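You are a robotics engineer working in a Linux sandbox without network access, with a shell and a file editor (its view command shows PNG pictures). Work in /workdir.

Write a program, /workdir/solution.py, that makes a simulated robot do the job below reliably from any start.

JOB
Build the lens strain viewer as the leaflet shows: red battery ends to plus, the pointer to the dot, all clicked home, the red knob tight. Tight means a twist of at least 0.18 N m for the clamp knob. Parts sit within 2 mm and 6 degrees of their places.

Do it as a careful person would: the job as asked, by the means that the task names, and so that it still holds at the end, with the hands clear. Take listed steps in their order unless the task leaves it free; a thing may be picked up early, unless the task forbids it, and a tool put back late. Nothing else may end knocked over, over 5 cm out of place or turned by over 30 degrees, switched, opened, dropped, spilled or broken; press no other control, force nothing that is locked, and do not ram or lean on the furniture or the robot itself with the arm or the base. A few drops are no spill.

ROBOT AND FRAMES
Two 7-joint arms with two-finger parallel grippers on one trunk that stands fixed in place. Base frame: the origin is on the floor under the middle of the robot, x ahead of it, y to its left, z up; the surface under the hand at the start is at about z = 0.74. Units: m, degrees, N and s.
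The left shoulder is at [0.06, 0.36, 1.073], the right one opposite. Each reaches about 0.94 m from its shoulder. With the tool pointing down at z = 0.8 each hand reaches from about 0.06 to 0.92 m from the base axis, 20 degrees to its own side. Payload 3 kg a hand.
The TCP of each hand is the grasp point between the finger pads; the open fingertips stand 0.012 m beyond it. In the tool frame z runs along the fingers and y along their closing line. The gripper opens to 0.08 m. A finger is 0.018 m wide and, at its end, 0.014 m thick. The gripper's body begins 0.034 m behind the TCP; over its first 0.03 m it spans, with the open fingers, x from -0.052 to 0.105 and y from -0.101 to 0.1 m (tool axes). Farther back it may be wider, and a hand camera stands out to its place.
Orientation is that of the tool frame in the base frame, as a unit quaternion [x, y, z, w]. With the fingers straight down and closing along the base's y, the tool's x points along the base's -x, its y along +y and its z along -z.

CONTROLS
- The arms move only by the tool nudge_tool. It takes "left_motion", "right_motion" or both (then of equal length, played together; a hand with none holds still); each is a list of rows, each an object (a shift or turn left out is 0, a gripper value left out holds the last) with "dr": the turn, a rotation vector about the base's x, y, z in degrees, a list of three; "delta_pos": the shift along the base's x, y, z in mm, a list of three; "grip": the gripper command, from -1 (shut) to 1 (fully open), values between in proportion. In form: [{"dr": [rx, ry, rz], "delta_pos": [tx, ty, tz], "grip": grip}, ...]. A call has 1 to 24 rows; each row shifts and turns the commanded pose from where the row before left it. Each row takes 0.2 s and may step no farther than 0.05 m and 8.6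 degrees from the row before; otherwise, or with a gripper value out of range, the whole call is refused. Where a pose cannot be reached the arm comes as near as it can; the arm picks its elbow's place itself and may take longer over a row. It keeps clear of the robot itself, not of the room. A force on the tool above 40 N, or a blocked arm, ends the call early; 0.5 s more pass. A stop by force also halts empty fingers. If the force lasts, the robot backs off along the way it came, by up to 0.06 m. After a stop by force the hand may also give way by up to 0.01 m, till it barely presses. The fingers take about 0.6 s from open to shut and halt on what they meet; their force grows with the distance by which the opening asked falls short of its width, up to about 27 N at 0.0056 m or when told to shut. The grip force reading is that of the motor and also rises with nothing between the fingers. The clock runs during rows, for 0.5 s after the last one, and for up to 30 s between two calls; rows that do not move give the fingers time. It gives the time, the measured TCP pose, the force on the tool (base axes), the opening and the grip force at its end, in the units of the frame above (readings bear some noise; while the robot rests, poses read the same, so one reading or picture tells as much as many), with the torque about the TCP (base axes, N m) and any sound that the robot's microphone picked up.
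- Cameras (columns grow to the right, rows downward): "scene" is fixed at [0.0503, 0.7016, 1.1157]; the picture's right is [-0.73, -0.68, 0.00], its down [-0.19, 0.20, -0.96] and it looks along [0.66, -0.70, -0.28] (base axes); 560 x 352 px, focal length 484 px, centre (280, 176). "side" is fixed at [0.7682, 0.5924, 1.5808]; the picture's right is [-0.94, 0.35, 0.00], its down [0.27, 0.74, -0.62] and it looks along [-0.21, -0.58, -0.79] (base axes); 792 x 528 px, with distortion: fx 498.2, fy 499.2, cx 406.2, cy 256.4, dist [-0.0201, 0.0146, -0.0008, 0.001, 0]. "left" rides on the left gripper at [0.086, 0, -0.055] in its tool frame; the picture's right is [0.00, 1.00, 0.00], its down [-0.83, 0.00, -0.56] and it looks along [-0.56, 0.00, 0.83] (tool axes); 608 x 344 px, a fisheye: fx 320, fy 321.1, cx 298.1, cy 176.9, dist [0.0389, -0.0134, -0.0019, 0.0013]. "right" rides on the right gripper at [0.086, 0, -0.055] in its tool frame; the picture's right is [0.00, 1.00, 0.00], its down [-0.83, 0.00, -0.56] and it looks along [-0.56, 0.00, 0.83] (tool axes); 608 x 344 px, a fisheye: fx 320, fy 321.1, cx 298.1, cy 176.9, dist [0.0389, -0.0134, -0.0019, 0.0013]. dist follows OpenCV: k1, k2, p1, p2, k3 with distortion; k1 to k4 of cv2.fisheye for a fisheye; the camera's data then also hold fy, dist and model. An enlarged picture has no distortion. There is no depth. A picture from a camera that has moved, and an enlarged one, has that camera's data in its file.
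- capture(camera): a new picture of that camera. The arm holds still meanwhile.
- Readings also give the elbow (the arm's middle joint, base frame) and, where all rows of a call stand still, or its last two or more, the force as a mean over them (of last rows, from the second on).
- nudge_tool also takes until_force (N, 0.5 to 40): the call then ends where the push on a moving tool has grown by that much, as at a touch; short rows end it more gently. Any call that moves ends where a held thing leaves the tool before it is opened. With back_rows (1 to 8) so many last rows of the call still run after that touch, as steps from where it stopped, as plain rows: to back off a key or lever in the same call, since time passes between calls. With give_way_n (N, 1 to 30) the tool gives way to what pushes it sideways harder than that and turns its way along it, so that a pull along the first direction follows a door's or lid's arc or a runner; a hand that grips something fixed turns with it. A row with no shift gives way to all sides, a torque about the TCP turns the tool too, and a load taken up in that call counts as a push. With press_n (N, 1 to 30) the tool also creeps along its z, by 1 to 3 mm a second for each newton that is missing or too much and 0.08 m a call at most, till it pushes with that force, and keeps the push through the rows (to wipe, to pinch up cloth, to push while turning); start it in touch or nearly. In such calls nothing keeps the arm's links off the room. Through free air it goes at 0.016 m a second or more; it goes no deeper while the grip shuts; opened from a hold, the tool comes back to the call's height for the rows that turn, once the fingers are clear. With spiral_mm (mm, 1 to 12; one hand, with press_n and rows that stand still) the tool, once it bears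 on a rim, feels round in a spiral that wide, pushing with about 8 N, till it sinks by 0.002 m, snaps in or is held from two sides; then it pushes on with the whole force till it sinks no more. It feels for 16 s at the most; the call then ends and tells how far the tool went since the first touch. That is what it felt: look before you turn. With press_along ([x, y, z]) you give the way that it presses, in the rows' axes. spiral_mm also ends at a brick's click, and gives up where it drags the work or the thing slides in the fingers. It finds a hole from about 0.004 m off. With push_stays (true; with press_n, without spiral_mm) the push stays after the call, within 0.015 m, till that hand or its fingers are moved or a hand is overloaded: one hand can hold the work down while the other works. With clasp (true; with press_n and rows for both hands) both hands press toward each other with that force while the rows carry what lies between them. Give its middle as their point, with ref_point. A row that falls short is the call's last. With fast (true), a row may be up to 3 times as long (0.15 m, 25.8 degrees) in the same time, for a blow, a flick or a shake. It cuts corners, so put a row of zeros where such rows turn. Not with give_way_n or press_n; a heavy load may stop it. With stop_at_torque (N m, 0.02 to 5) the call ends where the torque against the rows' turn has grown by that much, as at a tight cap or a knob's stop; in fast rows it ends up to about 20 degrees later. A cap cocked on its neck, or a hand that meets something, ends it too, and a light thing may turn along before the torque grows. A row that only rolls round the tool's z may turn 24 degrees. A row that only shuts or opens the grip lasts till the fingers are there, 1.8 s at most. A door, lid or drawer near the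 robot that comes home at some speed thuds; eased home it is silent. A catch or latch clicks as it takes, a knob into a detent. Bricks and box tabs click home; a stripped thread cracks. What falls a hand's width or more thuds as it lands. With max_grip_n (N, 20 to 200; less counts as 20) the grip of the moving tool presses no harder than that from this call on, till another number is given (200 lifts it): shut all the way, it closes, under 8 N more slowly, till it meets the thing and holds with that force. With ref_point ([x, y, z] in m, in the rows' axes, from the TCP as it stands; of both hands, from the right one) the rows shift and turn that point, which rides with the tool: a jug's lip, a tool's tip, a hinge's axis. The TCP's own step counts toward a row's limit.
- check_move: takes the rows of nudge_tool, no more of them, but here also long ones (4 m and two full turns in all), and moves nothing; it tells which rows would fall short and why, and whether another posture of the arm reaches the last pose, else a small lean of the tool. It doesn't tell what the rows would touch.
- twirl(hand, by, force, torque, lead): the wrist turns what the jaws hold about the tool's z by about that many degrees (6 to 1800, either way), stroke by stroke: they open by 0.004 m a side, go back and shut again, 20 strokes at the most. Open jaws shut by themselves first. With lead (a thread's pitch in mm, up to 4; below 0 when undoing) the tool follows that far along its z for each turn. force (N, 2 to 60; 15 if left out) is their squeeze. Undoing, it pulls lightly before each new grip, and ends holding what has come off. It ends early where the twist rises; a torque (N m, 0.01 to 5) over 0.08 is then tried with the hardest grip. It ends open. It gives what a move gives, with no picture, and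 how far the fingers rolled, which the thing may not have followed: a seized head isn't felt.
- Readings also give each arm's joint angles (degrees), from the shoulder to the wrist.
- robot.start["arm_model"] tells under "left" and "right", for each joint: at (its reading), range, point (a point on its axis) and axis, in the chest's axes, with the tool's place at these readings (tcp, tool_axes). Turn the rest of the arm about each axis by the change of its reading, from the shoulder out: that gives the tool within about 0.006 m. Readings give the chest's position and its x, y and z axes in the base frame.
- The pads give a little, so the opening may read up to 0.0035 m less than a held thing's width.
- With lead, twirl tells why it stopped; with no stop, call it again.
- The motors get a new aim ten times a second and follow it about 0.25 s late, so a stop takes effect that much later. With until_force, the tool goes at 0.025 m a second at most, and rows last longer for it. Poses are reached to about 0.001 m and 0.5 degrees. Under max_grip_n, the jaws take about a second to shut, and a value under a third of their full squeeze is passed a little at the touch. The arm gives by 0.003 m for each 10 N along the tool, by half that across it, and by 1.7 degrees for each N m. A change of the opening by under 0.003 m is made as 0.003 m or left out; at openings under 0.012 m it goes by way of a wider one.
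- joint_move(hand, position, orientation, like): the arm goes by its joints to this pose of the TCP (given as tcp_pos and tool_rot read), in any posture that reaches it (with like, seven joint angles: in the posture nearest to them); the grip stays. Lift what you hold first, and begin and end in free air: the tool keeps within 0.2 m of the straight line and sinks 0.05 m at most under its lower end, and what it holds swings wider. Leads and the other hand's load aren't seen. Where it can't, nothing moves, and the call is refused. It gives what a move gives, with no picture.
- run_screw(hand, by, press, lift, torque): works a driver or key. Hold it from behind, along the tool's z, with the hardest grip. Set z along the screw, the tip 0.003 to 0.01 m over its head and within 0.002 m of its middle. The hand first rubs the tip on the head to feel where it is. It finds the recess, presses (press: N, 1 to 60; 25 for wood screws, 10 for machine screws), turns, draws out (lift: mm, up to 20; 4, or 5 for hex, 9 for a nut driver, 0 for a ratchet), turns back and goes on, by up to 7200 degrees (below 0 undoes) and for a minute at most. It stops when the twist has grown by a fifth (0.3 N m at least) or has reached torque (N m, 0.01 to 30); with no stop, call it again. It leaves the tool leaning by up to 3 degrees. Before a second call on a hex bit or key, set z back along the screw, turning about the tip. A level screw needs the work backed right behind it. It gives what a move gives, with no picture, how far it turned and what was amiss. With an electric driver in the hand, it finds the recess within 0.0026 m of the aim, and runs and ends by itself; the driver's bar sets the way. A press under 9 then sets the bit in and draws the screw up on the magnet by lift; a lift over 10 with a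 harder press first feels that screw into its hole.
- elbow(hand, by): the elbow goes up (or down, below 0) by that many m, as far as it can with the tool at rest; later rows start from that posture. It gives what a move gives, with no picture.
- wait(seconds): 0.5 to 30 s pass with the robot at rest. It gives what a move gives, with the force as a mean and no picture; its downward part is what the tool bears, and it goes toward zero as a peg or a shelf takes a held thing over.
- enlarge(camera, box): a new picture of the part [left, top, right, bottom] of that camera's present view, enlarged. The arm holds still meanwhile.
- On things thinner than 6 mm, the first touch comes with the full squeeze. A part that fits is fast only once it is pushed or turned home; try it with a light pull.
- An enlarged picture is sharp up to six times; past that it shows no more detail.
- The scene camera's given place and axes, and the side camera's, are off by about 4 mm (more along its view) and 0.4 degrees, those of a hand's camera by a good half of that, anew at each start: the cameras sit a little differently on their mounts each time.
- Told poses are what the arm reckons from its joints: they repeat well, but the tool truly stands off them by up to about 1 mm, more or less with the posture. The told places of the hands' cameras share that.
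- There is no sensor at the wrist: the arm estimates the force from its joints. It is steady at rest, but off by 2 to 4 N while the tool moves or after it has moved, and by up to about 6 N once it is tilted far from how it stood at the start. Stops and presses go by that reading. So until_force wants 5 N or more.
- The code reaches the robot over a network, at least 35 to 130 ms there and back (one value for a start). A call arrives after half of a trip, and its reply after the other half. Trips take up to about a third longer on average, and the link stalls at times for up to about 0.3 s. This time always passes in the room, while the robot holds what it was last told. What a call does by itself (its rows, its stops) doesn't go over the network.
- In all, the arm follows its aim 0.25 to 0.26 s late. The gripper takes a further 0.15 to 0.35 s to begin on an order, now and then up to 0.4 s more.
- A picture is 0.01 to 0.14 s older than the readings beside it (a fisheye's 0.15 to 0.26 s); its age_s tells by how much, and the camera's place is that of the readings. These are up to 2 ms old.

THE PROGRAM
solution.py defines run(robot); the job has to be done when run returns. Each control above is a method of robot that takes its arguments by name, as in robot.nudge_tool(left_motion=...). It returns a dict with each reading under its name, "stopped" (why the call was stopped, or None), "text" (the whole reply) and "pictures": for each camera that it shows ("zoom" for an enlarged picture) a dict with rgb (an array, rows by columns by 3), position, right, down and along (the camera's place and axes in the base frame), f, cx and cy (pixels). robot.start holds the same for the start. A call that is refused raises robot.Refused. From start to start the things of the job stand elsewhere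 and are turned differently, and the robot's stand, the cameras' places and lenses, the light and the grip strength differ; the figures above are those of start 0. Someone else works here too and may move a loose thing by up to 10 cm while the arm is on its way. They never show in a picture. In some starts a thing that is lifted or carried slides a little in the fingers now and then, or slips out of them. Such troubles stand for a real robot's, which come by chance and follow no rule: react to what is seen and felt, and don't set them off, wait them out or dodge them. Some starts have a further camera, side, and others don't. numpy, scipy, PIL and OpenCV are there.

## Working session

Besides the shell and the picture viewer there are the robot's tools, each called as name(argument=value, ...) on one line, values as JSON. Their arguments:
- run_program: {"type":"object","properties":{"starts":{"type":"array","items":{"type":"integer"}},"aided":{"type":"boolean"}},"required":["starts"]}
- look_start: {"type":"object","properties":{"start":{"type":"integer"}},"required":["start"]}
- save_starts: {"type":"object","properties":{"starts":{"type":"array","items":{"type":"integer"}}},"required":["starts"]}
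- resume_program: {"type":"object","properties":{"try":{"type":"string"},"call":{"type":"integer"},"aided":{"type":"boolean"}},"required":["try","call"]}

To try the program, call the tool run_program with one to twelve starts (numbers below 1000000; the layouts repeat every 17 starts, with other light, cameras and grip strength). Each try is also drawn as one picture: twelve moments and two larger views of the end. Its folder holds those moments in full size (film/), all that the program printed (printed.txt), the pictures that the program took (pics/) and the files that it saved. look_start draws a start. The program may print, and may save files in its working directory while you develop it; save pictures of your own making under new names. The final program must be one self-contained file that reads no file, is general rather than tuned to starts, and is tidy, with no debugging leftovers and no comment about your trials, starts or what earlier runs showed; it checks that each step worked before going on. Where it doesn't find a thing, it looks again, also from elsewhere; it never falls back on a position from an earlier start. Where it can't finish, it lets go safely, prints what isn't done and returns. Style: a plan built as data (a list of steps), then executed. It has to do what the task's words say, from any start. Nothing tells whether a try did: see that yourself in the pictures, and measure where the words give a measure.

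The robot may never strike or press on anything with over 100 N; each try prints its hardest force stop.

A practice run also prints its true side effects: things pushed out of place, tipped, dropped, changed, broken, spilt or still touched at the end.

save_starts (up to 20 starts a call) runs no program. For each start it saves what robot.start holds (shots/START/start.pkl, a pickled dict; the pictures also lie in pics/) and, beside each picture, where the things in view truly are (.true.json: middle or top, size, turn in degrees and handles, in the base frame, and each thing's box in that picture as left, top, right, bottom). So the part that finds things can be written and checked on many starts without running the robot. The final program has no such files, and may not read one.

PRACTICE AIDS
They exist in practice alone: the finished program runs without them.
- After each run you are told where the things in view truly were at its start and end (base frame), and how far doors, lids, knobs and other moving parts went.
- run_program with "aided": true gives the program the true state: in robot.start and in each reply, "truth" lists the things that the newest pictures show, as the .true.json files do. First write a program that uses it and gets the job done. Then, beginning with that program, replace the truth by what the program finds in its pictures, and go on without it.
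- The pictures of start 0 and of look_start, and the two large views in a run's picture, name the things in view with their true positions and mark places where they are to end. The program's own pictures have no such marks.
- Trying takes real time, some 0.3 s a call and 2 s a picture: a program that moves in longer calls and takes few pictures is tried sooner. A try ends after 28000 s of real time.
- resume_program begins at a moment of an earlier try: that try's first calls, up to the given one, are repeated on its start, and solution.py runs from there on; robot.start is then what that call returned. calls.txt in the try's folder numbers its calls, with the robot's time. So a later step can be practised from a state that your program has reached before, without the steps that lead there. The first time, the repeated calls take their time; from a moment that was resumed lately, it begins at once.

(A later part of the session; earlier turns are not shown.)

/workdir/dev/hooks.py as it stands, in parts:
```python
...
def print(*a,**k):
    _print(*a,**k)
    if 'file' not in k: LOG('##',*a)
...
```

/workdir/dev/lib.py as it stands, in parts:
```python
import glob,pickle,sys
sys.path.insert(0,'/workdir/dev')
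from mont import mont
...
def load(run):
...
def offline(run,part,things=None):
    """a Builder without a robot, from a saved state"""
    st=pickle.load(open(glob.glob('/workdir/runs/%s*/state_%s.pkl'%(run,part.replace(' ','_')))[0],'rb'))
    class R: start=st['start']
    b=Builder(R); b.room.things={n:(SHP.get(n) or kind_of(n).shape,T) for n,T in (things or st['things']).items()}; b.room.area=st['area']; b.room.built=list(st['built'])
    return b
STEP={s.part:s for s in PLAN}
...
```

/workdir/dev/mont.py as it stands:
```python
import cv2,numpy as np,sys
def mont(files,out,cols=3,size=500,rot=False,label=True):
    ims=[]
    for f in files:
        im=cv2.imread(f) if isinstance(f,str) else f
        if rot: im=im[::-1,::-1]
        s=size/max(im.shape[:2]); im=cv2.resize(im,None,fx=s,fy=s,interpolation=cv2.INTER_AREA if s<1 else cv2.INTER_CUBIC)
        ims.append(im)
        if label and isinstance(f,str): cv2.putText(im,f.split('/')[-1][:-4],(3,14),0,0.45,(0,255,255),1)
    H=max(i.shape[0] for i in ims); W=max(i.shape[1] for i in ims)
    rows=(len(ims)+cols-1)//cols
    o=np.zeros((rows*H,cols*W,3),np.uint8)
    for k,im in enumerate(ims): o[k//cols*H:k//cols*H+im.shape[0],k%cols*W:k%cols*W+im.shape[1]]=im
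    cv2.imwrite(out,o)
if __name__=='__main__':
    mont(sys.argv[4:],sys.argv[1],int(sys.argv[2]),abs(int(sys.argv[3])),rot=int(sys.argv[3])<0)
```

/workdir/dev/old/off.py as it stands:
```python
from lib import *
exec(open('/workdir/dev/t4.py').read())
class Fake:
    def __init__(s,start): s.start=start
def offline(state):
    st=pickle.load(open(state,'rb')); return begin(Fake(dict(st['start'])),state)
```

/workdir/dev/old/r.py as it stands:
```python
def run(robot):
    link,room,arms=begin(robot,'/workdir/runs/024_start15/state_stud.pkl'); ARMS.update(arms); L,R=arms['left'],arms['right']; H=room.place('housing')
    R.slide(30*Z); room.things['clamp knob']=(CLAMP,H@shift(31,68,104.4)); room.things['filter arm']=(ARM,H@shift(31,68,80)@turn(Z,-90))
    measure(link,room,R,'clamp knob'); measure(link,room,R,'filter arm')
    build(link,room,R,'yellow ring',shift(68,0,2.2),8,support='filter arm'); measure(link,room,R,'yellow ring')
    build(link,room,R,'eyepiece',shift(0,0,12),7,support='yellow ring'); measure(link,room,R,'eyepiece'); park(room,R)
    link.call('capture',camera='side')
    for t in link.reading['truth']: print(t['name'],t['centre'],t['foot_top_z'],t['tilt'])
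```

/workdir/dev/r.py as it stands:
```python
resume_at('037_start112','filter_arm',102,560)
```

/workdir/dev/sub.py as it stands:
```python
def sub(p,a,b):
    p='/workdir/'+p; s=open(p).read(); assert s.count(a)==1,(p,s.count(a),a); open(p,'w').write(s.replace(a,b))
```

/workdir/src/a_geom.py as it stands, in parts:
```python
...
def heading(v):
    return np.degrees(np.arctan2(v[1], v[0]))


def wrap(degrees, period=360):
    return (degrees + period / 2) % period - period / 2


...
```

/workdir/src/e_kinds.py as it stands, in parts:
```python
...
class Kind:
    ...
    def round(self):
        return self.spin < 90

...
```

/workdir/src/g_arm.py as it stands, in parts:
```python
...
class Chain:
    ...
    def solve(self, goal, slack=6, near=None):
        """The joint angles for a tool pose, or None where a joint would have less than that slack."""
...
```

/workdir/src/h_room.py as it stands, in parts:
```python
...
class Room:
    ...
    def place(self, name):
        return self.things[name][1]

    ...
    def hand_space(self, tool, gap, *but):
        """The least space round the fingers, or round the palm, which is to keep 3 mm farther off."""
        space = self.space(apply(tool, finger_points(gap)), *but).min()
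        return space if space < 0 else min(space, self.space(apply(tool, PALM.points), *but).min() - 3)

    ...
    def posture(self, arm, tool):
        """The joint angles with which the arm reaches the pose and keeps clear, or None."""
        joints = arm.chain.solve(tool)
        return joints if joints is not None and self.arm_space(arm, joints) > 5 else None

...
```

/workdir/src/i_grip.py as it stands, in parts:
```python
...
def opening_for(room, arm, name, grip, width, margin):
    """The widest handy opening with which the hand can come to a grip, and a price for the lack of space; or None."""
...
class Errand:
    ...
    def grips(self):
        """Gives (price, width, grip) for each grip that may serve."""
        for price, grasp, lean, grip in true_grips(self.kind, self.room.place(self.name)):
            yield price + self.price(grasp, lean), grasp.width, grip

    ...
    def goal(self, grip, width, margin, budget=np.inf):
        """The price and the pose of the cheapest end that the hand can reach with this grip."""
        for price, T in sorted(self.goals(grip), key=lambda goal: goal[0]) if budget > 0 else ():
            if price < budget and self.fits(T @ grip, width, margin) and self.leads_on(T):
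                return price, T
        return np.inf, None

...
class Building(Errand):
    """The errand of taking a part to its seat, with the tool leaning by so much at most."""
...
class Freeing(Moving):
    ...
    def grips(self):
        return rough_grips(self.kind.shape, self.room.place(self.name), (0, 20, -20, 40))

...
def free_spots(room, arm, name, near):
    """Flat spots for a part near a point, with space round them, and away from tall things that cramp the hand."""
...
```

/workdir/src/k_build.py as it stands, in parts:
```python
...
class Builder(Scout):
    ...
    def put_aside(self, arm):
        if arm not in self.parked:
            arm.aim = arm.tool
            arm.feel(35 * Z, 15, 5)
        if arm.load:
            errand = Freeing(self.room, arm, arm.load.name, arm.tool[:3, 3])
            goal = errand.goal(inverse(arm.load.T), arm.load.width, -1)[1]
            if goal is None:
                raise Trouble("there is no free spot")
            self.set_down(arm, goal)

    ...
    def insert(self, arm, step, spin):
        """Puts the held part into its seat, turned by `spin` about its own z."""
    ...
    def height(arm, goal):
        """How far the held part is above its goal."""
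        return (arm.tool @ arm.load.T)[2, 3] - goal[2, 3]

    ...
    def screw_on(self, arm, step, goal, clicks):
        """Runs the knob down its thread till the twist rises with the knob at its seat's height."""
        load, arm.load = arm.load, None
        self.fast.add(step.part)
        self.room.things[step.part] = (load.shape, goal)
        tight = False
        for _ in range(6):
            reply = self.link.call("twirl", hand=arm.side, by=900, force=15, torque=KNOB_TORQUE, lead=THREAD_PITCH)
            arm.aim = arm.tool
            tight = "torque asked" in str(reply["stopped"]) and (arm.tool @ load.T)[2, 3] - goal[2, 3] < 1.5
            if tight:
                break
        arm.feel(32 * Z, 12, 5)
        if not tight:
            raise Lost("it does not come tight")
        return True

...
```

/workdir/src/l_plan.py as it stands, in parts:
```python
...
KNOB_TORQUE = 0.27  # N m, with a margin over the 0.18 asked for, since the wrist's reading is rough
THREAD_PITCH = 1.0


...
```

View /workdir/runs/040_start201/film.png

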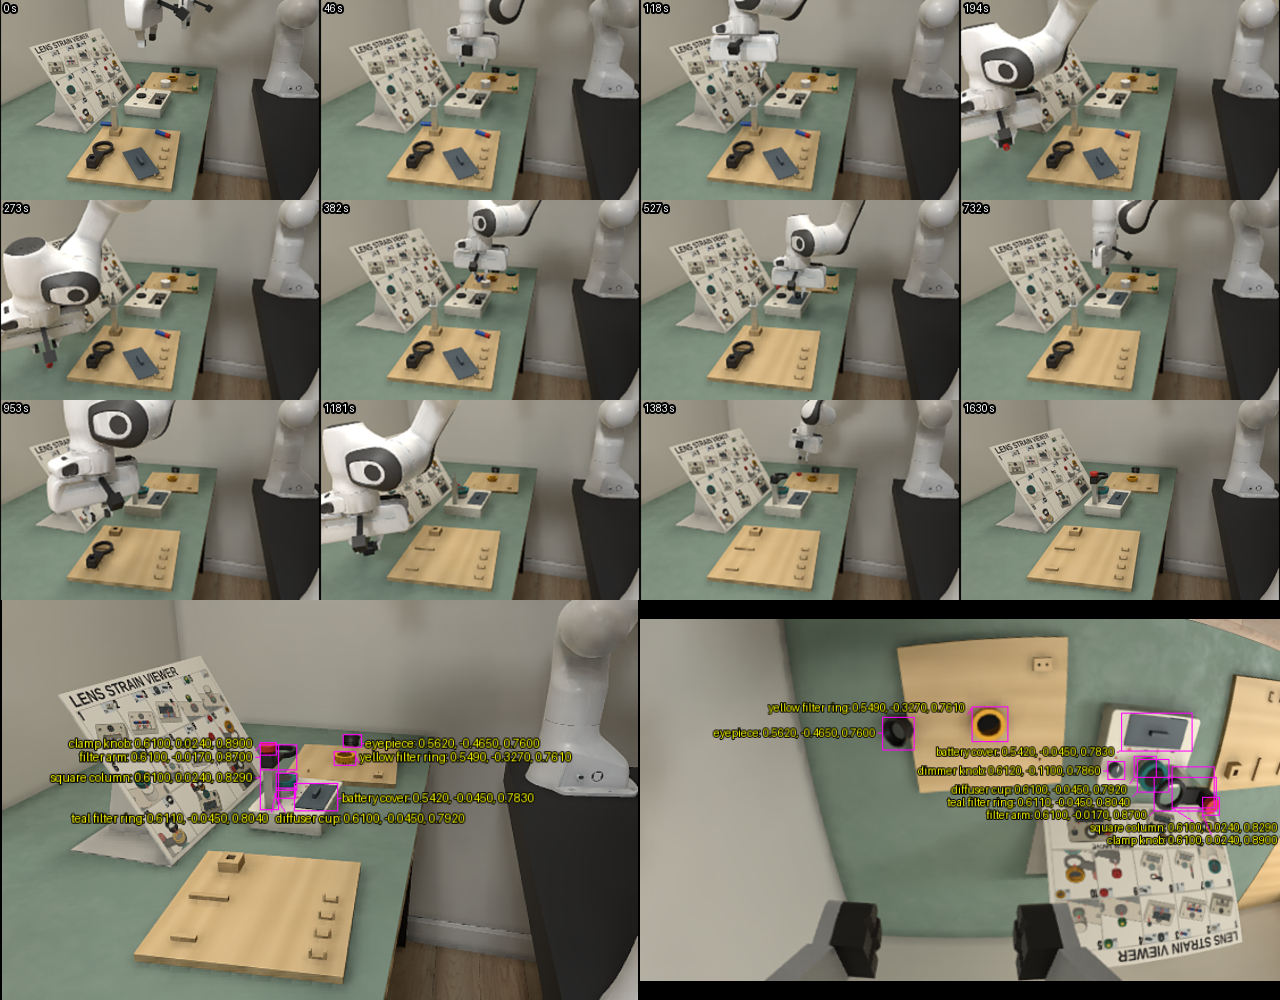

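```bash
cd /workdir && cat > solution.py <<'EOF'
import numpy as np
def run(robot):
    r = robot.start
    side = "right" if r["right_finger_gap"] < 0.05 and r["right_tcp_pos"][2] < 1.0 else "left"
    print(side, r[side + "_tcp_pos"], r[side + "_finger_gap"], r[side + "_force"], r[side + "_moment"])
    for _ in range(6):
        r = robot.twirl(hand=side, by=900, force=15, torque=0.27, lead=1.0)
        print(r["clock"], r[side + "_tcp_pos"], r[side + "_moment"], r[side + "_force"], "|", r["stopped"])
        print("   ", [l for l in r["text"].split("\n") if not l.startswith(("left", "right", "chest", "clock", "truth", "stopped"))])
EOF
grep -h "twirl" runs/03[5-9]_*/log.txt | cut -c1-420 | tail -40
```

```text
[691 1289]     ! twirl ['fingers rolled: 366.0', 'strokes: 5', 'stopped: the twist at the wrist rose to the torque asked for'] [657.6  73.2 896.7] [0.34, -0.32, 0.12]
[682 1054]     ! twirl ['fingers rolled: 900.0', 'strokes: 7'] [608.2 124.1 901.3] [0.12, -0.21, -0.04]
[683 1120]     ! twirl ['fingers rolled: 900.0', 'strokes: 7'] [607.9 124.4 898.4] [0.2, 0.04, -0.19]
[684 1166]     ! twirl ['fingers rolled: 344.0', 'strokes: 6', 'stopped: the twist at the wrist rose to the torque asked for'] [607.8 124.  897.9] [0.31, 0.03, -0.11]
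[521 800]     ! twirl ['head pan, tilt: [-6.2, 52.8]', 'fingers rolled: 900.0', 'strokes: 7'] [559.2 -26.4 903.8] [0.16, 0.06, -0.15]
[522 864]     ! twirl ['head pan, tilt: [-6.2, 52.8]', 'fingers rolled: 900.0', 'strokes: 7'] [559.1 -26.8 901. ] [0.01, -0.17, -0.18]
[523 904]     ! twirl ['head pan, tilt: [-6.2, 52.8]', 'fingers rolled: 385.0', 'strokes: 5', 'stopped: the twist at the wrist rose to the torque asked for'] [559.1 -26.2 899.4] [0.1, 0.11, -0.01]
[727 1068]     ! twirl ['fingers rolled: 900.0', 'strokes: 7'] [508.7 122.7 901.5] [-0.03, 0.23, 0.08]
[728 1133]     ! twirl ['fingers rolled: 900.0', 'strokes: 7'] [508.2 123.  899.7] [0.18, 0.09, -0.01]
[729 1179]     ! twirl ['fingers rolled: 354.0', 'strokes: 6', 'stopped: the twist at the wrist rose to the torque asked for'] [508.7 123.2 898.7] [-0.1, 0.04, 0.1]
[591 1021]     ! twirl ['fingers rolled: 900.0', 'strokes: 7'] [657.6  72.3 900.9] [-0.22, 0.16, 0.12]
[592 1086]     ! twirl ['fingers rolled: 900.0', 'strokes: 7'] [657.4  72.4 898.5] [-0.07, 0.24, 0.08]
[593 1132]     ! twirl ['fingers rolled: 354.0', 'strokes: 6', 'stopped: the twist at the wrist rose to the torque asked for'] [657.6  72.3 897.7] [-0.22, 0.07, 0.07]
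[684 1148]     ! twirl ['fingers rolled: 900.0', 'strokes: 7'] [559.8 124.5 901.8] [0.11, 0.01, -0.09]
[685 1213]     ! twirl ['fingers rolled: 900.0', 'strokes: 7'] [559.3 124.6 899.4] [0.22, 0.02, -0.09]
[686 1259]     ! twirl ['fingers rolled: 354.0', 'strokes: 6', 'stopped: the twist at the wrist rose to the torque asked for'] [559.2 124.2 899. ] [-0.13, -0.04, -0.05]
[551 883]     ! twirl ['fingers rolled: 900.0', 'strokes: 7'] [612.6 121.4 901.4] [0.1, -0.1, 0.17]
[552 945]     ! twirl ['fingers rolled: 900.0', 'strokes: 7'] [612.3 121.5 899.4] [-0.01, -0.18, 0.08]
[553 983]     ! twirl ['fingers rolled: 381.0', 'strokes: 5', 'stopped: the twist at the wrist rose to the torque asked for'] [612.7 122.3 898.3] [0.03, -0.15, 0.04]
[572 922]     ! twirl ['fingers rolled: 900.0', 'strokes: 7'] [658.4  73.5 900.9] [-0.2, -0.17, 0.04]
[573 986]     ! twirl ['fingers rolled: 900.0', 'strokes: 7'] [658.3  73.5 898.1] [-0.02, 0.03, -0.01]
[574 1026]     ! twirl ['fingers rolled: 365.0', 'strokes: 5', 'stopped: the twist at the wrist rose to the torque asked for'] [658.5  72.8 897.1] [-0.01, -0.02, -0.05]
[538 869]     ! twirl ['fingers rolled: 900.0', 'strokes: 7'] [508.8 122.9 900.1] [0.22, 0.34, -0.11]
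[539 932]     ! twirl ['fingers rolled: 900.0', 'strokes: 7'] [508.6 123.  898.1] [0.39, 0.28, -0.11]
[540 969]     ! twirl ['fingers rolled: 356.0', 'strokes: 5', 'stopped: the twist at the wrist rose to the torque asked for'] [509.  123.2 896.8] [0.23, 0.3, 0.02]
[730 1162]     ! twirl ['fingers rolled: 900.0', 'strokes: 7'] [550.5 -25.2 903.2] [0.15, -0.03, 0.12]
[731 1227]     ! twirl ['fingers rolled: 900.0', 'strokes: 7'] [550.5 -25.1 900.5] [0.16, 0.02, 0.04]
[732 1273]     ! twirl ['fingers rolled: 355.0', 'strokes: 6', 'stopped: the twist at the wrist rose to the torque asked for'] [550.3 -25.3 899.6] [0.16, 0.1, -0.04]
[666 1056]     ! twirl ['fingers rolled: 900.0', 'strokes: 7'] [709.   73.9 907.4] [0.05, 0.1, 0.25]
[667 1119]     ! twirl ['fingers rolled: 900.0', 'strokes: 7'] [708.7  74.2 904.5] [0.06, 0.21, 0.0]
[668 1165]     ! twirl ['fingers rolled: 354.0', 'strokes: 6', 'stopped: the twist at the wrist rose to the torque asked for'] [708.4  74.6 904. ] [0.13, 0.05, 0.06]
[819 1301]     ! twirl ['fingers rolled: 900.0', 'strokes: 7'] [659.3 122.3 900.4] [0.2, 0.14, -0.19]
[820 1365]     ! twirl ['fingers rolled: 900.0', 'strokes: 7'] [658.8 123.5 898.2] [0.1, 0.07, -0.23]
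[821 1409]     ! twirl ['fingers rolled: 370.0', 'strokes: 6', 'stopped: the twist at the wrist rose to the torque asked for'] [659.2 123.4 897.6] [0.05, 0.15, -0.36]
[850 1354]     ! twirl ['fingers rolled: 900.0', 'strokes: 7'] [658.7  23.7 901.7] [0.01, 0.1, 0.0]
[851 1418]     ! twirl ['fingers rolled: 900.0', 'strokes: 7'] [658.5  23.4 899.9] [-0.05, -0.07, 0.13]
[852 1464]     ! twirl ['fingers rolled: 364.0', 'strokes: 6', 'stopped: the twist at the wrist rose to the torque asked for'] [658.7  23.9 898.8] [0.02, -0.01, 0.02]
[637 1012]     ! twirl ['fingers rolled: 900.0', 'strokes: 7'] [608.8  73.5 900.9] [-0.1, 0.1, 0.14]
[638 1075]     ! twirl ['fingers rolled: 900.0', 'strokes: 7'] [608.4  73.1 898.1] [0.16, -0.03, 0.14]
[639 1120]     ! twirl ['fingers rolled: 354.0', 'strokes: 6', 'stopped: the twist at the wrist rose to the torque asked for'] [608.8  73.2 897.7] [0.1, 0.02, 0.06]
```

resume_program(try="040_start201", call=958, aided=true)

```text
start 201: the program ran to its end; ended at 1623 s after 6 calls; force stops 0; side effects: none; picture: runs/041_start201/film.png
truly, at the start (base frame, m): diffuser cup middle [0.561, -0.241, 0.766], turned -11.0 degrees; teal filter ring middle [0.476, -0.446, 0.758], turned 124.0 degrees; filter arm middle [0.604, 0.316, 0.771], turned -84.0 degrees; yellow filter ring middle [0.549, -0.327, 0.761], turned -50.0 degrees; eyepiece middle [0.562, -0.465, 0.76], turned 66.0 degrees; battery middle [0.469, 0.171, 0.759], turned 161.0 degrees; battery middle [0.654, 0.156, 0.759], turned -174.0 degrees; battery cover middle [0.492, 0.313, 0.761], turned -49.0 degrees; lamp module middle [0.427, -0.221, 0.763], turned 146.0 degrees; square column middle [0.612, 0.194, 0.821], turned -84.0 degrees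; clamp knob middle [0.676, -0.198, 0.754], turned -86.0 degrees; dimmer knob middle [0.683, -0.278, 0.752], turned -84.0 degrees; right strain viewer parts board middle [0.547, -0.327, 0.75], turned -85.0 degrees; left strain viewer parts board middle [0.534, 0.266, 0.755], turned -84.0 degrees; viewer housing middle [0.579, -0.045, 0.764], turned -90.0 degrees; strain viewer leaflet middle [0.803, -0.011, 0.873], turned -91.0 degrees
truly, at the end (base frame, m): diffuser cup middle [0.61, -0.045, 0.792], turned -7.0 degrees; teal filter ring middle [0.611, -0.045, 0.804], turned 125.0 degrees; filter arm middle [0.61, -0.017, 0.87], turned -90.0 degrees; yellow filter ring middle [0.549, -0.327, 0.761], turned -50.0 degrees; eyepiece middle [0.562, -0.465, 0.76], turned 66.0 degrees; battery middle [0.542, -0.016, 0.767], turned -90.0 degrees; battery middle [0.542, -0.073, 0.766], turned -90.0 degrees; battery cover middle [0.542, -0.045, 0.783], turned -90.0 degrees; lamp module middle [0.61, -0.044, 0.79], turned 90.0 degrees; square column middle [0.61, 0.024, 0.829], turned -90.0 degrees; clamp knob middle [0.61, 0.024, 0.89], turned 36.0 degrees; dimmer knob middle [0.612, -0.11, 0.786], turned -90.0 degrees; viewer housing middle [0.579, -0.045, 0.764], turned -90.0 degrees; strain viewer leaflet middle [0.803, -0.011, 0.873], turned -91.0 degrees; left strain viewer parts board middle [0.534, 0.266, 0.755], turned -84.0 degrees; right strain viewer parts board middle [0.547, -0.327, 0.75], turned -85.0 degrees
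right [0.6095, 0.0225, 0.9031] 0.0267 [1.9, -0.8, 0.1] [0.03, 0.29, 0.07]
1479.4 [0.6097, 0.0227, 0.9024] [0.21, -0.01, 0.25] [0.9, -0.7, -2.5] | None
    ['fingers rolled: 900.0', 'strokes: 7']
1542.4 [0.6091, 0.022, 0.9014] [0.11, 0.05, 0.05] [1.1, -0.5, -1.4] | None
    ['fingers rolled: 900.0', 'strokes: 7']
1581.3 [0.6098, 0.0236, 0.9002] [0.15, 0.15, 0.08] [0.8, -1.6, -0.7] | the twist at the wrist rose to the torque asked for
    ['fingers rolled: 350.0', 'strokes: 5']
1595.2 [0.6101, 0.0235, 0.9003] [0.02, 0.07, 0.11] [0.8, -1.5, 1.6] | the twist at the wrist rose to the torque asked for
    ['fingers rolled: 23.0', 'strokes: 2']
1609.0 [0.6105, 0.0241, 0.9002] [0.18, 0.0, 0.09] [0.7, -2.5, -1.9] | the twist at the wrist rose to the torque asked for
    ['fingers rolled: 18.0', 'strokes: 2']
1622.8 [0.6105, 0.0236, 0.9001] [0.06, 0.33, 0.04] [2.8, -2.2, 0.0] | the twist at the wrist rose to the torque asked for
    ['fingers rolled: 16.0', 'strokes: 2']
```

```bash
cd /workdir && cat > /tmp/e.py <<'EOF'
import sys; sys.path.insert(0,'/workdir/dev')
from sub import sub
sub('src/k_build.py','''        """Runs the knob down its thread till the twist rises with the knob at its seat's height."""
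''','''        """Runs the knob down till the twist rises at the thread's end, as told by the turns made or by the height."""
''')
sub('src/k_build.py','''        tight = False
        for _ in range(6):
''','''        tight, turns = False, 0
        for _ in range(6):
''')
sub('src/k_build.py','''            arm.aim = arm.tool
            tight = "torque asked" in str(reply["stopped"]) and (arm.tool @ load.T)[2, 3] - goal[2, 3] < 1.5
''','''            arm.aim, turns = arm.tool, turns + abs(reply["fingers rolled"]) / 360
            down = turns > THREAD_TURNS - 1 or (arm.tool @ load.T)[2, 3] - goal[2, 3] < 1.5
            tight = down and "torque asked" in str(reply["stopped"])
''')
sub('src/l_plan.py','''THREAD_PITCH = 1.0
''','''THREAD_PITCH, THREAD_TURNS = 1.0, 6
''')
EOF
python /tmp/e.py && cat dev/mk.sh && dev/mk.sh
```

```text
#!/bin/bash
cd /workdir; cat src/[a-y]_*.py dev/hooks.py "$@" > solution.py
```

run_program(starts=[201], aided=true)

```text
start 201: the program ran to its end; ended at 1429 s after 865 calls; force stops 1, the hardest at 40 N; side effects: none; picture: runs/042_start201/film.png
truly, at the start (base frame, m): diffuser cup middle [0.561, -0.241, 0.766], turned -11.0 degrees; teal filter ring middle [0.476, -0.446, 0.758], turned 124.0 degrees; filter arm middle [0.604, 0.316, 0.771], turned -84.0 degrees; yellow filter ring middle [0.549, -0.327, 0.761], turned -50.0 degrees; eyepiece middle [0.562, -0.465, 0.76], turned 66.0 degrees; battery middle [0.469, 0.171, 0.759], turned 161.0 degrees; battery middle [0.654, 0.156, 0.759], turned -174.0 degrees; battery cover middle [0.492, 0.313, 0.761], turned -49.0 degrees; lamp module middle [0.427, -0.221, 0.763], turned 146.0 degrees; square column middle [0.612, 0.194, 0.821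], turned -84.0 degrees; clamp knob middle [0.676, -0.198, 0.754], turned -86.0 degrees; dimmer knob middle [0.683, -0.278, 0.752], turned -84.0 degrees; right strain viewer parts board middle [0.547, -0.327, 0.75], turned -85.0 degrees; left strain viewer parts board middle [0.534, 0.266, 0.755], turned -84.0 degrees; viewer housing middle [0.579, -0.045, 0.764], turned -90.0 degrees; strain viewer leaflet middle [0.803, -0.011, 0.873], turned -91.0 degrees
truly, at the end (base frame, m): diffuser cup middle [0.609, -0.044, 0.792], turned -12.0 degrees; teal filter ring middle [0.609, -0.045, 0.804], turned 123.0 degrees; filter arm middle [0.609, -0.017, 0.87], turned -91.0 degrees; yellow filter ring middle [0.609, -0.044, 0.87], turned -50.0 degrees; eyepiece middle [0.609, -0.044, 0.886], turned 19.0 degrees; battery middle [0.541, -0.015, 0.766], turned -91.0 degrees; battery middle [0.541, -0.072, 0.767], turned -90.0 degrees; battery cover middle [0.541, -0.044, 0.783], turned -91.0 degrees; lamp module middle [0.609, -0.045, 0.79], turned 89.0 degrees; square column middle [0.61, 0.024, 0.829], turned -1.0 degrees; clamp knob middle [0.61, 0.024, 0.89], turned 19.0 degrees; dimmer knob middle [0.61, -0.11, 0.786], turned -90.0 degrees
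battery 1: it does not come to lie so that it can be built in
battery 1: built in
battery 2: built in
cover: built in
dimmer knob: built in
lamp: built in
diffuser cup: built in
teal ring: built in
column: built in
filter arm: built in
clamp knob: built in
yellow ring: built in
eyepiece: built in
```

```bash
cd /workdir; grep -v "    fit " runs/042_start201/log.txt | cut -c1-260 | head -60; grep -n "stopped" runs/042_start201/log.txt | cut -c1-300
```

```text
[17 22]   calibrate left True [-0.9  1.9 -2.6  0.2  0.1 -0.2] [579.2 -45.1 777.9   0.    0.   -0.1]
[43 59]   calibrate right True [ 2.  -0.5  4.7 -0.1 -0.2 -0.4] [578.9 -45.5 778.1   0.    0.    0.2]
[52 70]   spot column [20] #0.. 0s at [612. 193. 821.] tilt 0 yaw 6 | err [-0.  -0.7 -0.2] true tilt 0 yaw -84
[52 70]   spot filter arm [20] #0.. 13s at [604. 315. 770.] tilt 1 yaw -84 | err [ 0.1 -0.9 -1.2] true tilt 0 yaw -84
[52 70]   spot cover [20] #0.. 2s at [493. 312. 760.] tilt 3 yaw 131 | err [ 1.2 -0.8 -1.2] true tilt 0 yaw -49
[52 70]   spot battery 1 [20] #0.. 15s at [654. 156. 759.] tilt 89 yaw 98 | err [ 0.1 -0.4  0. ] true tilt 0 yaw -174
[52 70]   spot battery 2 [20] #0.. 13s at [469. 170. 759.] tilt 90 yaw -110 | err [-0.3 -1.1 -0. ] true tilt 0 yaw 161
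[52 70]   spot eyepiece [20] #0.. 3s at [ 561. -465.  760.] tilt 31 yaw -82 | err [-0.6 -0.4  0.4] true tilt 31 yaw 66
[52 70]   spot teal ring [20] #0.. 9s at [ 476. -447.  760.] tilt 2 yaw -59 | err [ 0.  -1.   2.2] true tilt 0 yaw 124
[52 70]   spot yellow ring [20] #0.. 8s at [ 548. -328.  763.] tilt 6 yaw 59 | err [-1.1 -1.1  2.1] true tilt 0 yaw -50
[52 70]   spot diffuser cup [20] #0.. 3s at [ 561. -241.  767.] tilt 1 yaw -0 | err [-0.3 -0.4  0.9] true tilt 0 yaw -11
[52 70]   spot clamp knob [20] #0.. 9s at [ 676. -198.  754.] tilt 88 yaw 32 | err [-0.3  0.   0.4] true tilt 90 yaw -86
[52 70]   spot lamp [20] #0.. 3s at [ 426. -222.  763.] tilt 1 yaw 0 | err [-0.7 -1.2 -0.5] true tilt 0 yaw 146
[52 70]   spot dimmer knob [20] #0.. 2s at [ 682. -278.  752.] tilt 90 yaw 14 | err [-0.6 -0.1  0.1] true tilt 90 yaw -84
[52 70] ===== battery 1 real 156
[63 122]   inspect battery 1 #16,17 2s at [654. 156. 759.] tilt 90 yaw 97 | err [ 0.2 -0.3 -0.4] true tilt 0 yaw -174
[63 122]   choose Moving left 6s price 3 play 18 tilt 6>6 goal [730. 357. 747.] tilt 90
[72 142]   picked gap 13.0/14.5
[90 170]   inspect battery 1 #20,21 1s at [729. 356. 747.] tilt 90 yaw 45 | err [-0.6 -0.7 -0.3] true tilt 9 yaw 135
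[90 170]   choose Moving left 6s price 0 play 18 tilt 0>0 goal [730. 357. 747.] tilt 90
[99 189]   picked gap 13.2/14.5
[117 213]   inspect battery 1 #24,25 1s at [730. 357. 746.] tilt 90 yaw 43 | err [ 0.  -0.4 -0.6] true tilt 9 yaw 135
[117 213]   choose Moving left 6s price 22 play 18 tilt 18>18 goal [730. 357. 747.] tilt 90
[131 237]   picked gap 13.2/14.5
[149 262]   inspect battery 1 #28,29 1s at [730. 357. 747.] tilt 90 yaw 45 | err [ 0.1 -0.4  0. ] true tilt 9 yaw 135
[149 262]   choose Moving left 7s price 11 play 18 tilt 18>18 goal [730. 357. 747.] tilt 90
[163 286]   picked gap 13.2/14.5
[181 311]   inspect battery 1 #32,33 1s at [729. 357. 746.] tilt 90 yaw 44 | err [ 0.4 -0.2 -0.6] true tilt 9 yaw 135
[181 311]   choose Moving left 7s price 28 play 18 tilt 18>18 goal [730. 357. 747.] tilt 90
[192 338]   picked gap 13.2/14.5
[203 358] ## battery 1: it does not come to lie so that it can be built in
[204 360] ===== battery 1 real 481
[210 367]   inspect battery 1 #36,37 1s at [730. 356. 746.] tilt 90 yaw -133 | err [ 0.2 -1.  -0.5] true tilt 9 yaw -45
[210 367]   choose Building left 1s price 39 play 18 tilt 0>0 goal [542. -74. 766.] tilt 90
[224 386]   picked gap 13.2/14.5
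[253 419]   lower True height 4.9 off [ 0.2 -0.7] [ 0.3 -1.5 -2. ]
[258 426]     ! nudge_tool ['heard: snap']
[259 426]   push True steps 5 moved [-0.6  0.3 -4.3] max [ 5.  -5.8  6.9]
[263 431]   confirmed at [542. -73. 765.] tilt 90 yaw -0 | err [ 0.9 -0.5 -1.8] true tilt 9 yaw -90
[263 431] ## battery 1: built in
[263 431] ===== battery 2 real 578
[269 439]   inspect battery 2 #43,44 1s at [469. 171. 758.] tilt 90 yaw -108 | err [-0.  -0.7 -0.6] true tilt 9 yaw 161
[269 439]   choose Building left 1s price 14 play 18 tilt 0>0 goal [542. -16. 765.] tilt 90
[282 455]   picked gap 13.0/14.5
[305 482]   lower True height 5.8 off [0.5 0.5] [-0.4  0.5  0.2]
[311 490]     ! nudge_tool ['heard: snap']
[312 491]   push True steps 6 moved [-0.7  0.2 -5.6] max [ 4.7 -4.9  7. ]
[316 495]   confirmed at [542. -16. 765.] tilt 90 yaw -0 | err [ 0.6 -1.  -0.5] true tilt 9 yaw -90
[316 495] ## battery 2: built in
[316 495] ===== cover real 670
[323 505]   inspect cover #50,51 2s at [493. 312. 760.] tilt 0 yaw 131 | err [ 0.6 -0.6 -1.5] true tilt 0 yaw -49
[323 505]   choose Building left 0s price 2 play 18 tilt 0>0 goal [541. -45. 775.] tilt 0
[335 523]   picked gap 7.0/8.0
[351 544]   lower True height 0.7 off [ 0.3 -0.2] [0.  1.  2.8]
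[357 552]     ! nudge_tool ['heard: snap']
[358 554]   push True steps 6 moved [-0.5  0.1 -1.6] max [ 2.7  2.  18.7]
[362 558]   confirmed at [542. -44. 783.] tilt 0 yaw 90 | err [-0.3 -0.1  0.2] true tilt 0 yaw -90
[362 558] ## cover: built in
[362 558] ===== dimmer knob real 753
[374 576]   inspect dimmer knob #57,58 1s at [ 682. -278.  752.] tilt 90 yaw 76 | err [-0.7 -0.2 -0.3] true tilt 90 yaw -84
188:[664 993]     ! nudge_tool ['stopped in row 1 (left hand): the force on the tool passed its limit at 40 N (the readings are from after the stop); the commanded pose is now the measured one']
226:[795 1333]     ! twirl ['fingers rolled: 365.0', 'strokes: 6', 'stopped: the twist at the wrist rose to the torque asked for'] [609.4  24.2 904.2] [0.26, 0.11, 0.0]
```

```bash
cd /workdir && sed -n 176,200p runs/042_start201/log.txt | cut -c1-260; cat dev/off.py; sed -n 70,110p dev/hooks.py | cut -c1-330; for r in 035 036 037 039; do for d in runs/${r}_*; do awk -v d=$d '/=====/{part=$4" "$5} /choose (Moving|Freeing|Tipping)/{n[part]++} END{s=""; for(p in n) if(n[p]>2) s=s" ["p":"n[p]"]"; if(s!="") print d, s}' $d/log.txt; done; done
```

```text
[639 956]     fit sight_support #102 0.96 [-0.2  0.1 -0.  -0.   0.   0. ]
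[641 965]   lower True height 1.1 off [ 0.7 -0.2] [-1.   0.9  4.5]
[645 970]     ! nudge_tool ['heard: snap']
[646 971]   push True steps 4 moved [-0.5  0.3 -0.9] max [-1.   1.3 13.9]
[650 975]     fit sits #103 0.91 [ 0.1 -0.1  0.5 -0.2 -0.2 -0.1]
[650 975]   confirmed at [610.  23. 829.] tilt 0 yaw -1 | err [-0.1  0.1 -0. ] true tilt 0 yaw -1
[650 975] ## column: built in
[650 975] ===== filter arm real 1286
[658 985]   inspect filter arm #104,105 1s at [604. 315. 770.] tilt 0 yaw -84 | err [-0.3 -0.6 -0.9] true tilt 0 yaw -84
[658 985]   choose Building left 0s price 3 play 18 tilt 0>0 goal [610.  23. 858.] tilt 0
[662 989]     fit pick #106 0.85 [ 0.4 -0.4 -0.4 -0.1  0.5  0.2]
[662 989]     fit pick #106,104,105 0.84 [ 0.1 -0.1 -0.1 -0.   0.2  0.1]
[664 993]     ! nudge_tool ['stopped in row 1 (left hand): the force on the tool passed its limit at 40 N (the readings are from after the stop); the commanded pose is now the measured one']
[667 997]   picked gap 24.5/25.2
[671 1000]     fit fit_housing #107 0.93 [ 0.1  0.3  0.  -0.   0.  -0.1]
[674 1003]     fit sight_load #108 0.87 [-0.1 -0.4 -0.1  0.1  0.2 -0.2]
[675 1003]     fit sight_support #109 0.86 [-0.1 -0.2 -0.  -0.  -0.   0. ]
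[681 1016]   lower True height -0.6 off [ 0.  -0.4] [ 1.  -1.2 -1.3]
[681 1016]   push True steps -1 moved [0. 0. 0.] max [ 1.  -1.2 -1.3]
[685 1020]     fit sits #110 0.76 [-0.5 -1.  -2.3  1.5 -0.1 -0.3]
[685 1020]   confirmed at [609. -18. 869.] tilt 0 yaw -91 | err [0.4 0.  0.5] true tilt 2 yaw -91
[685 1020] ## filter arm: built in
[685 1020] ===== clamp knob real 1327
[696 1034]   inspect clamp knob #111,112 1s at [ 676. -198.  755.] tilt 91 yaw 127 | err [-0.3 -0.1  0.9] true tilt 90 yaw -86
[696 1034]   choose Moving right 2s price 76 play 18 tilt 1>0 goal [ 630. -391.  766.] tilt 90
        for k in('arm_model','pictures'): robot.start[k]=DEV['resume']['start'][k]
    DEV['start']=dict(robot.start)
wrapm(Builder,'__init__',_init,_pre_init)
def _save(self,step):
    DEV['tag']=step.part; LOG('=====',step.part,'real %.0f'%(time.time()-DEV['t0']))
    pickle.dump(dict(things={n:T for n,(s,T) in self.room.things.items()},area=self.room.area,built=self.room.built,calls=DEV['calls'],parked=[a.side for a in self.parked],
        arms={a.side:(a.mount,a.cast,a.aim) for a in self.arms},start=DEV['start']),open('state_%s.pkl'%step.part.replace(' ','_'),'wb'))
wrapm(Builder,'fetch',before=_save)
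wrapm(Scout,'calibrate',lambda s,r,t,arm,v:LOG('  calibrate',arm.side,r,untwist(arm.mount),untwist(s.room.place('housing'))))
wrapm(Scout,'spot',lambda s,r,t,name,v,h:LOG('  spot',name,h,'#%d..'%v[0].index,'%.0fs'%t,vs_truth(name,s.room.place(name)) if name in s.room.things else 'MISSING'))
wrapm(Scout,'inspect',lambda s,r,t,name:LOG('  inspect',name,r and '#'+','.join(str(v.index) for v in r),'%.0fs'%t,vs_truth(name,s.room.place(name)) if r else 'MISSING'))
wrapm(Builder,'choose',lambda s,r,t,step,m:LOG('  choose',type(r[0]).__name__,r[0].arm.side,'%.0fs price %.0f play %.0f tilt %.0f>%.0f'%(t,r[1].price,r[1].opening-r[1].width,angle((s.room.place(r[0].name)@r[1].grip)[:3,2],-Z),angle((r[1].goal@r[1].grip)[:3,2],-Z)),'goal',r[1].goal[:3,3].round(),'tilt %.0f'%angle(r[1].goal[:3,2],
wrapm(Builder,'pick',lambda s,r,t,e,h,v:LOG('  picked gap %.1f/%.1f'%(e.arm.gap,h.width)))
wrapm(Builder,'lower',lambda s,r,t,arm,step,goal,feeling:LOG('  lower',r,'height %.1f'%s.height(arm,goal),'off',((arm.tool@arm.load.T)[:2,3]-goal[:2,3]),arm.reading('force')))
_press=Arm.press
def _logged_press(self,enough):
    F=[]; z=self.tool[:3,3]
    def e(): F.append(self.reading('force')); return enough()
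    r=_press(self,e); F=np.array(F); LOG('  push',r,'steps %d'%(len(F)-2),'moved',self.tool[:3,3]-z,'max',F[np.abs(F).argmax(0),range(3)]); return r
Arm.press=_logged_press
wrapm(Builder,'confirm',lambda s,r,t,arm,step,goal:LOG('  confirmed',vs_truth(step.part,s.room.place(step.part))))
def resume(path):
    """dev/r.py calls this; then resume_program at the call number that the state holds"""
    DEV['resume']=st=pickle.load(open(path,'rb')); PLAN[:]=[s for s in PLAN if s.part not in st['built']]
def resume_at(run,part,view,calls):
    """as resume, with the things of a logged view"""
    resume('/workdir/runs/%s/state_%s.pkl'%(run,part)); st=DEV['resume']; f=open('/workdir/runs/%s/log.pkl'%run,'rb')
    for _ in range(view+1): e=pickle.load(f)
    st['things']=e['things']; st['calls']=calls
    st['arms']={s:(m,c,None if s==e['side'] else a) for s,(m,c,a) in st['arms'].items()}
runs/035_start68  [lamp real:4]
runs/035_start71  [battery 2:8]
runs/035_start76  [lamp real:4]
runs/035_start84  [lamp real:4]
runs/036_start90  [dimmer knob:3]
runs/037_start103  [lamp real:3]
runs/037_start105  [lamp real:3]
runs/037_start112  [filter arm:27]
runs/039_start123  [lamp real:3]cat: dev/off.py: No such file or directory
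```

```bash
cd /workdir && grep -n "passed its limit" runs/03[4-9]_*/log.txt runs/042*/log.txt | cut -c1-170; sed -n 660,668p runs/042_start201/calls.txt; ls dev; cat dev/lib.py | head -40; cat dev/ti.py
```

```text
runs/034_start75/log.txt:50:[152 238]     ! nudge_tool ['stopped in row 1 (left hand): the force on the tool passed its limit at 40 N (the readings are from after the sto
runs/035_start76/log.txt:33:[123 211]     ! nudge_tool ['stopped in row 1 (left hand): the force on the tool passed its limit at 40 N (the readings are from after the sto
runs/036_start86/log.txt:56:[192 340]     ! nudge_tool ['stopped in row 1 (left hand): the force on the tool passed its limit at 40 N (the readings are from after the sto
runs/042_start201/log.txt:188:[664 993]     ! nudge_tool ['stopped in row 1 (left hand): the force on the tool passed its limit at 40 N (the readings are from after the s
660 988.3 s joint_move
661 989.1 s nudge_tool
662 989.1 s enlarge
663 992.0 s nudge_tool
664 993.1 s nudge_tool
665 993.8 s nudge_tool
666 994.8 s nudge_tool
667 996.7 s nudge_tool
668 998.0 s nudge_tool
arm0.py
ba.py
base.py
col.py
d1.py
dims.py
drop.py
ft.py
h.pkl
he.py
hfit.py
hfit2.py
hooks.py
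kt.py
lib.py
mk.sh
mont.py
mv.py
old
pfit.py
pfit2.py
r.py
rig.py
sm.py
sub.py
t.py
t1.py
t2.py
t3.py
ti.py
tools.py
ts.py
tune.py
import glob,pickle,sys
sys.path.insert(0,'/workdir/dev')
from mont import mont
from tools import ortho
for _f in sorted(glob.glob('/workdir/src/[a-y]_*.py')):
    exec(compile(open(_f).read(),_f,'exec'))
np.set_printoptions(precision=2,suppress=True,linewidth=200)
def overlay(view,items,zoom=1,others=(),gain=1.3):
    im=(255*(view.rgb[:,:,::-1]/255.)**(1/gain)).astype(np.uint8)
    im=cv2.resize(im,None,fx=zoom,fy=zoom,interpolation=cv2.INTER_CUBIC)
    for shape,T in items:
        p,w=visible_edges(view,shape,T,others)
        for u in (view.project(apply(T,p))+0.5)*zoom-0.5: cv2.circle(im,tuple(np.round(u*16).astype(int)),12,(255,0,255),-1,cv2.LINE_AA,4)
    return im
def rect(view,T,ur,vr,res,grid=10,gain=1.3):
    pic=dict(rgb=view.rgb,position=view.eye/1000,right=view.T[:3,0],down=view.T[:3,1],along=view.T[:3,2],f=view.f,cx=view.centre[0]+.5,cy=view.centre[1]+.5)
    return ortho(pic,T[:3,3]/1000,T[:3,0],T[:3,1],np.array(ur)/1000,np.array(vr)/1000,res/1000,grid/1000,gain)
def load(run):
    run=glob.glob('/workdir/runs/%s*'%run)[0] if not run.startswith('/') else run
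    E=[]
    with open(run+'/log.pkl','rb') as f:
        while True:
            try: E.append(pickle.load(f))
            except EOFError: break
    pics=sorted(glob.glob(run+'/pics/*_zoom.png'),key=lambda p:int(p.split('/')[-1].split('_')[0]))[-len(E):]
    V=[]
    for i,(e,p) in enumerate(zip(E,pics)):
        v=View.__new__(View); v.__dict__.update(e); v.rgb=np.ascontiguousarray(cv2.imread(p)[:,:,::-1]); v.blurred={}; v.maps=None; v.hand=fingers(v.tool,v.gap); v.file=p; v.index=i
        V.append(v)
    for v in V:
        if getattr(v,'cast',None) is None: v.cast=table_tint([u for u in V if u.side==v.side][0].rgb)
    return V

import json
def truths(s):
    """all things of layout s (start positions), name -> list of dicts"""
    out={}
    def add(t):
        L=out.setdefault(t['name'],[])
        if all(np.linalg.norm(np.subtract(t['centre'],u['centre']))>0.005 for u in L): L.append(t)
"""replays logged close inspections: python ti.py PART RUNGLOB..."""
from lib import *
import re,time
NM={'battery':'battery','cover':'battery cover','dimmer knob':'dimmer knob','lamp':'lamp module','diffuser cup':'diffuser cup','teal ring':'teal filter ring','column':'square column','filter arm':'filter arm','clamp knob':'clamp knob','yellow ring':'yellow filter ring','eyepiece':'eyepiece'}
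name=sys.argv[1]
for g in sys.argv[2:]:
  for d in sorted(glob.glob('/workdir/runs/'+g+'*')):
    L=re.findall(r'inspect %s #([\d,]+)'%name,open(d+'/log.txt').read())
    if not L: continue
    V=load(d)
    for l in L:
        vs=[V[int(k)] for k in l.split(',')][:2]; kind=kind_of(name)
        bodies=[(SHP.get(m) or kind_of(m).shape,P) for m,P in vs[0].things.items() if m!=name]; T=vs[0].things[name]
        t0=time.time(); m=settle(vs,kind,[T],bodies)
        if m.share<.8: m=max(m,seek(vs,kind,bodies,[apply(T,kind.shape.middle)]) or m,key=lambda m:m.surplus)
        c=apply(m.T,kind.shape.middle-[0,0,3.9*(kind.shape is LAMP)]); tr=[t for t in vs[-1].truth if t['name']==NM[kind.name]]
        t=min(tr,key=lambda t:np.linalg.norm(np.array(t['centre'])*1000-c)) if tr else None
        print(d[-11:],l,'%.2f paint %.2f %.0fs'%(m.share,paintwork(vs,kind,m.T,bodies),time.time()-t0),t and ((c-np.array(t['centre'])*1000).round(1),round(angle(m.T[:3,2],Z)),t['tilt']))
```

```bash
cd /workdir && sed -n 40,80p dev/lib.py | cut -c1-260
```

```text
        if all(np.linalg.norm(np.subtract(t['centre'],u['centre']))>0.005 for u in L): L.append(t)
    for f in glob.glob(f'/workdir/shots/{s%17}/pics/*.true.json'):
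        j=json.load(open(f))
        for t in (j if isinstance(j,list) else j['things']): add(t)
    return out
def tpose(t,shape):
    """pose from a truth entry, for upright things"""
    c=np.array(t['centre'])*1000; n=t['name']
    if shape is BATTERY: return frame(c,turn(Z,t['yaw'])[:3,0],Z)
    if shape is HOUSING: return shift(c[0],c[1],778)
    if 'board' in n: return shift(c[0],c[1],752)@turn(Z,t['yaw']+90)
    if 'leaflet' in n: return shift(c[0],c[1],740)@turn(Z,t['yaw']+90)@shift(-96.5)
    return shift(*c)@turn(Z,t['yaw'])@shift(*-shape.middle)@shift(z=3.9*(shape is LAMP))
SH={'battery':BATTERY,'battery cover':COVER,'dimmer knob':DIMMER,'lamp module':LAMP,'diffuser cup':CUP,'teal filter ring':TEAL,'square column':COLUMN,'filter arm':ARM,'clamp knob':CLAMP,'yellow filter ring':YELLOW,'eyepiece':EYEPIECE,
'viewer housing':HOUSING,'left strain viewer parts board':LEFT_BOARD,'right strain viewer parts board':RIGHT_BOARD,'strain viewer leaflet':LEAFLET}
def edgepic(v,shape,T,others=(),size=500,width=.5):
    im=(255*(v.rgb[:,:,::-1]/255.)**(1/1.4)).astype(np.uint8); p,w=visible_edges(v,shape,T,others); px,ac,wt=match_edges(v,T,p,w,max(width,.8)); u=v.project(apply(T,p))
    miss=((u-px)*ac).sum(1)/v.scale(apply(T,p))
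    for a,m,k in zip(u,miss,wt): cv2.circle(im,tuple(np.round(a*16).astype(int)),24,(255,0,0) if k<.3 else (0,255,0) if abs(m)<.25 else (0,0,255),-1,cv2.LINE_AA,4)
    return cv2.resize(im,(size,size),interpolation=cv2.INTER_AREA)
def sheet(ims,cols,name='a'):
    ims=ims+[ims[0]*0]*(-len(ims)%cols); cv2.imwrite('/workdir/pics/%s.png'%name,np.vstack([np.hstack(ims[i:i+cols]) for i in range(0,len(ims),cols)]))
SHP={'housing':HOUSING,'left board':LEFT_BOARD,'right board':RIGHT_BOARD,'leaflet':LEAFLET}
def offline(run,part,things=None):
    """a Builder without a robot, from a saved state"""
    st=pickle.load(open(glob.glob('/workdir/runs/%s*/state_%s.pkl'%(run,part.replace(' ','_')))[0],'rb'))
    class R: start=st['start']
    b=Builder(R); b.room.things={n:(SHP.get(n) or kind_of(n).shape,T) for n,T in (things or st['things']).items()}; b.room.area=st['area']; b.room.built=list(st['built'])
    return b
STEP={s.part:s for s in PLAN}
def put(b,v,load=None):
    """puts the offline builder's arm where it was at a view"""
    arm=b.arms[v.side=='right']; r=b.link.reading=dict(b.link.reading); arm.aim=v.tool
    r[v.side+'_joint angles']=v.joints; r[v.side+'_finger_gap']=v.gap/1000; r[v.side+'_tcp_pos']=v.tool[:3,3]/1000; r[v.side+'_tool_rot']=Rotation.from_matrix(v.tool[:3,:3]).as_quat()
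    return arm
```

```bash
cd /workdir/dev && cat > /tmp/loop.py <<'EOF'
import sys; sys.path.insert(0,'/workdir/dev')
from lib import *
V=load('042'); v=V[21]
b=offline('042','battery 1',v.things); room=b.room; name='battery 1'; T=room.place(name)
print(T.round(2), {n:P[:3,3].round() for n,(s,P) in room.things.items()})
seat=b.seat(STEP[name])
for arm in b.arms:
    e=Building(room,arm,name,seat,24)
    for price,width,grip in sorted(e.grips(),key=lambda g:g[0])[:8]:
        tool=T@grip
        print(arm.side,'%.0f'%price,'pick yaw %.0f'%wrap(heading(tool[:3,1])-90),'open',opening_for(room,arm,name,grip,width,1),'hand',room.hand_space(tool,width,name).round(1),'post',room.posture(arm,tool) is not None, arm.chain.solve(tool,-50).round() if arm.chain.solve(tool,-50) is not None else None,
              '| seat yaw %.0f'%wrap(heading((seat@grip)[:3,1])-90),e.goal(grip,width,1)[0])
print(free_spots(room,b.arms[0],name,np.array([654,156,759.])))
EOF
python /tmp/loop.py
```

```text
[[  0.17  -0.68  -0.71 730.18]
 [  0.18  -0.68   0.71 357.28]
 [ -0.97  -0.25   0.01 746.69]
 [  0.     0.     0.     1.  ]] {'housing': array([579., -45., 778.]), 'left board': array([534., 265., 752.]), 'right board': array([ 547., -328.,  752.]), 'leaflet': array([714.,  -4., 740.]), 'column': array([612., 193., 753.]), 'filter arm': array([600., 356., 757.]), 'cover': array([493., 312., 751.]), 'battery 2': array([469., 170., 759.]), 'eyepiece': array([ 561., -458.,  748.]), 'teal ring': array([ 476., -447.,  754.]), 'yellow ring': array([ 547., -328.,  754.]), 'diffuser cup': array([ 561., -241.,  753.]), 'clamp knob': array([ 668., -198.,  754.]), 'lamp': array([ 426., -222.,  759.]), 'dimmer knob': array([ 674., -279.,  752.]), 'battery 1': array([730., 357., 747.])}
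left 0 pick yaw 135 open None hand 2.1 post False [   0.   48.   -0.   96.   -0.   36. -224.] | seat yaw 90 inf
left 0 pick yaw -45 open (32.5, 0) hand 2.1 post True [  0.  48.  -0.  96.  -0.  36. -44.] | seat yaw -90 inf
left 6 pick yaw 135 open None hand 1.3 post False [ -1.  47.   1. 100.   7.  30. 129.] | seat yaw 90 inf
left 6 pick yaw -45 open (32.5, 0) hand 1.3 post True [ -1.  47.   1. 100.   7.  30. -51.] | seat yaw -90 inf
left 6 pick yaw 135 open None hand 1.2 post False [   1.   50.   -0.   91.   -6.   44. -219.] | seat yaw 90 inf
left 6 pick yaw -45 open (32.5, 0) hand 1.2 post True [  1.  50.  -0.  91.  -6.  44. -39.] | seat yaw -90 inf
left 7 pick yaw 135 open None hand 3.6 post False [   0.   48.   -0.   96.   -0.   37. -224.] | seat yaw 90 1.4949840964419507
left 7 pick yaw -45 open (32.5, 0) hand 3.6 post True [  0.  48.  -0.  96.  -0.  37. -44.] | seat yaw -90 inf
right 0 pick yaw 135 open None hand 2.1 post False None | seat yaw 90 inf
right 0 pick yaw -45 open None hand 2.1 post False None | seat yaw -90 inf
right 6 pick yaw 135 open None hand 1.3 post False None | seat yaw 90 inf
right 6 pick yaw -45 open None hand 1.3 post False None | seat yaw -90 inf
right 6 pick yaw 135 open None hand 1.2 post False None | seat yaw 90 inf
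right 6 pick yaw -45 open None hand 1.2 post False None | seat yaw -90 inf
right 7 pick yaw 135 open None hand 3.6 post False None | seat yaw 90 inf
right 7 pick yaw -45 open None hand 3.6 post False None | seat yaw -90 1.5050159035580501
[array([730.17, 356.97, 740.  ]), array([450.17,  76.97, 740.  ]), array([450.17,  -3.03, 740.  ]), array([450.17, -83.03, 740.  ]), array([710.17, 276.97, 740.  ])]
```

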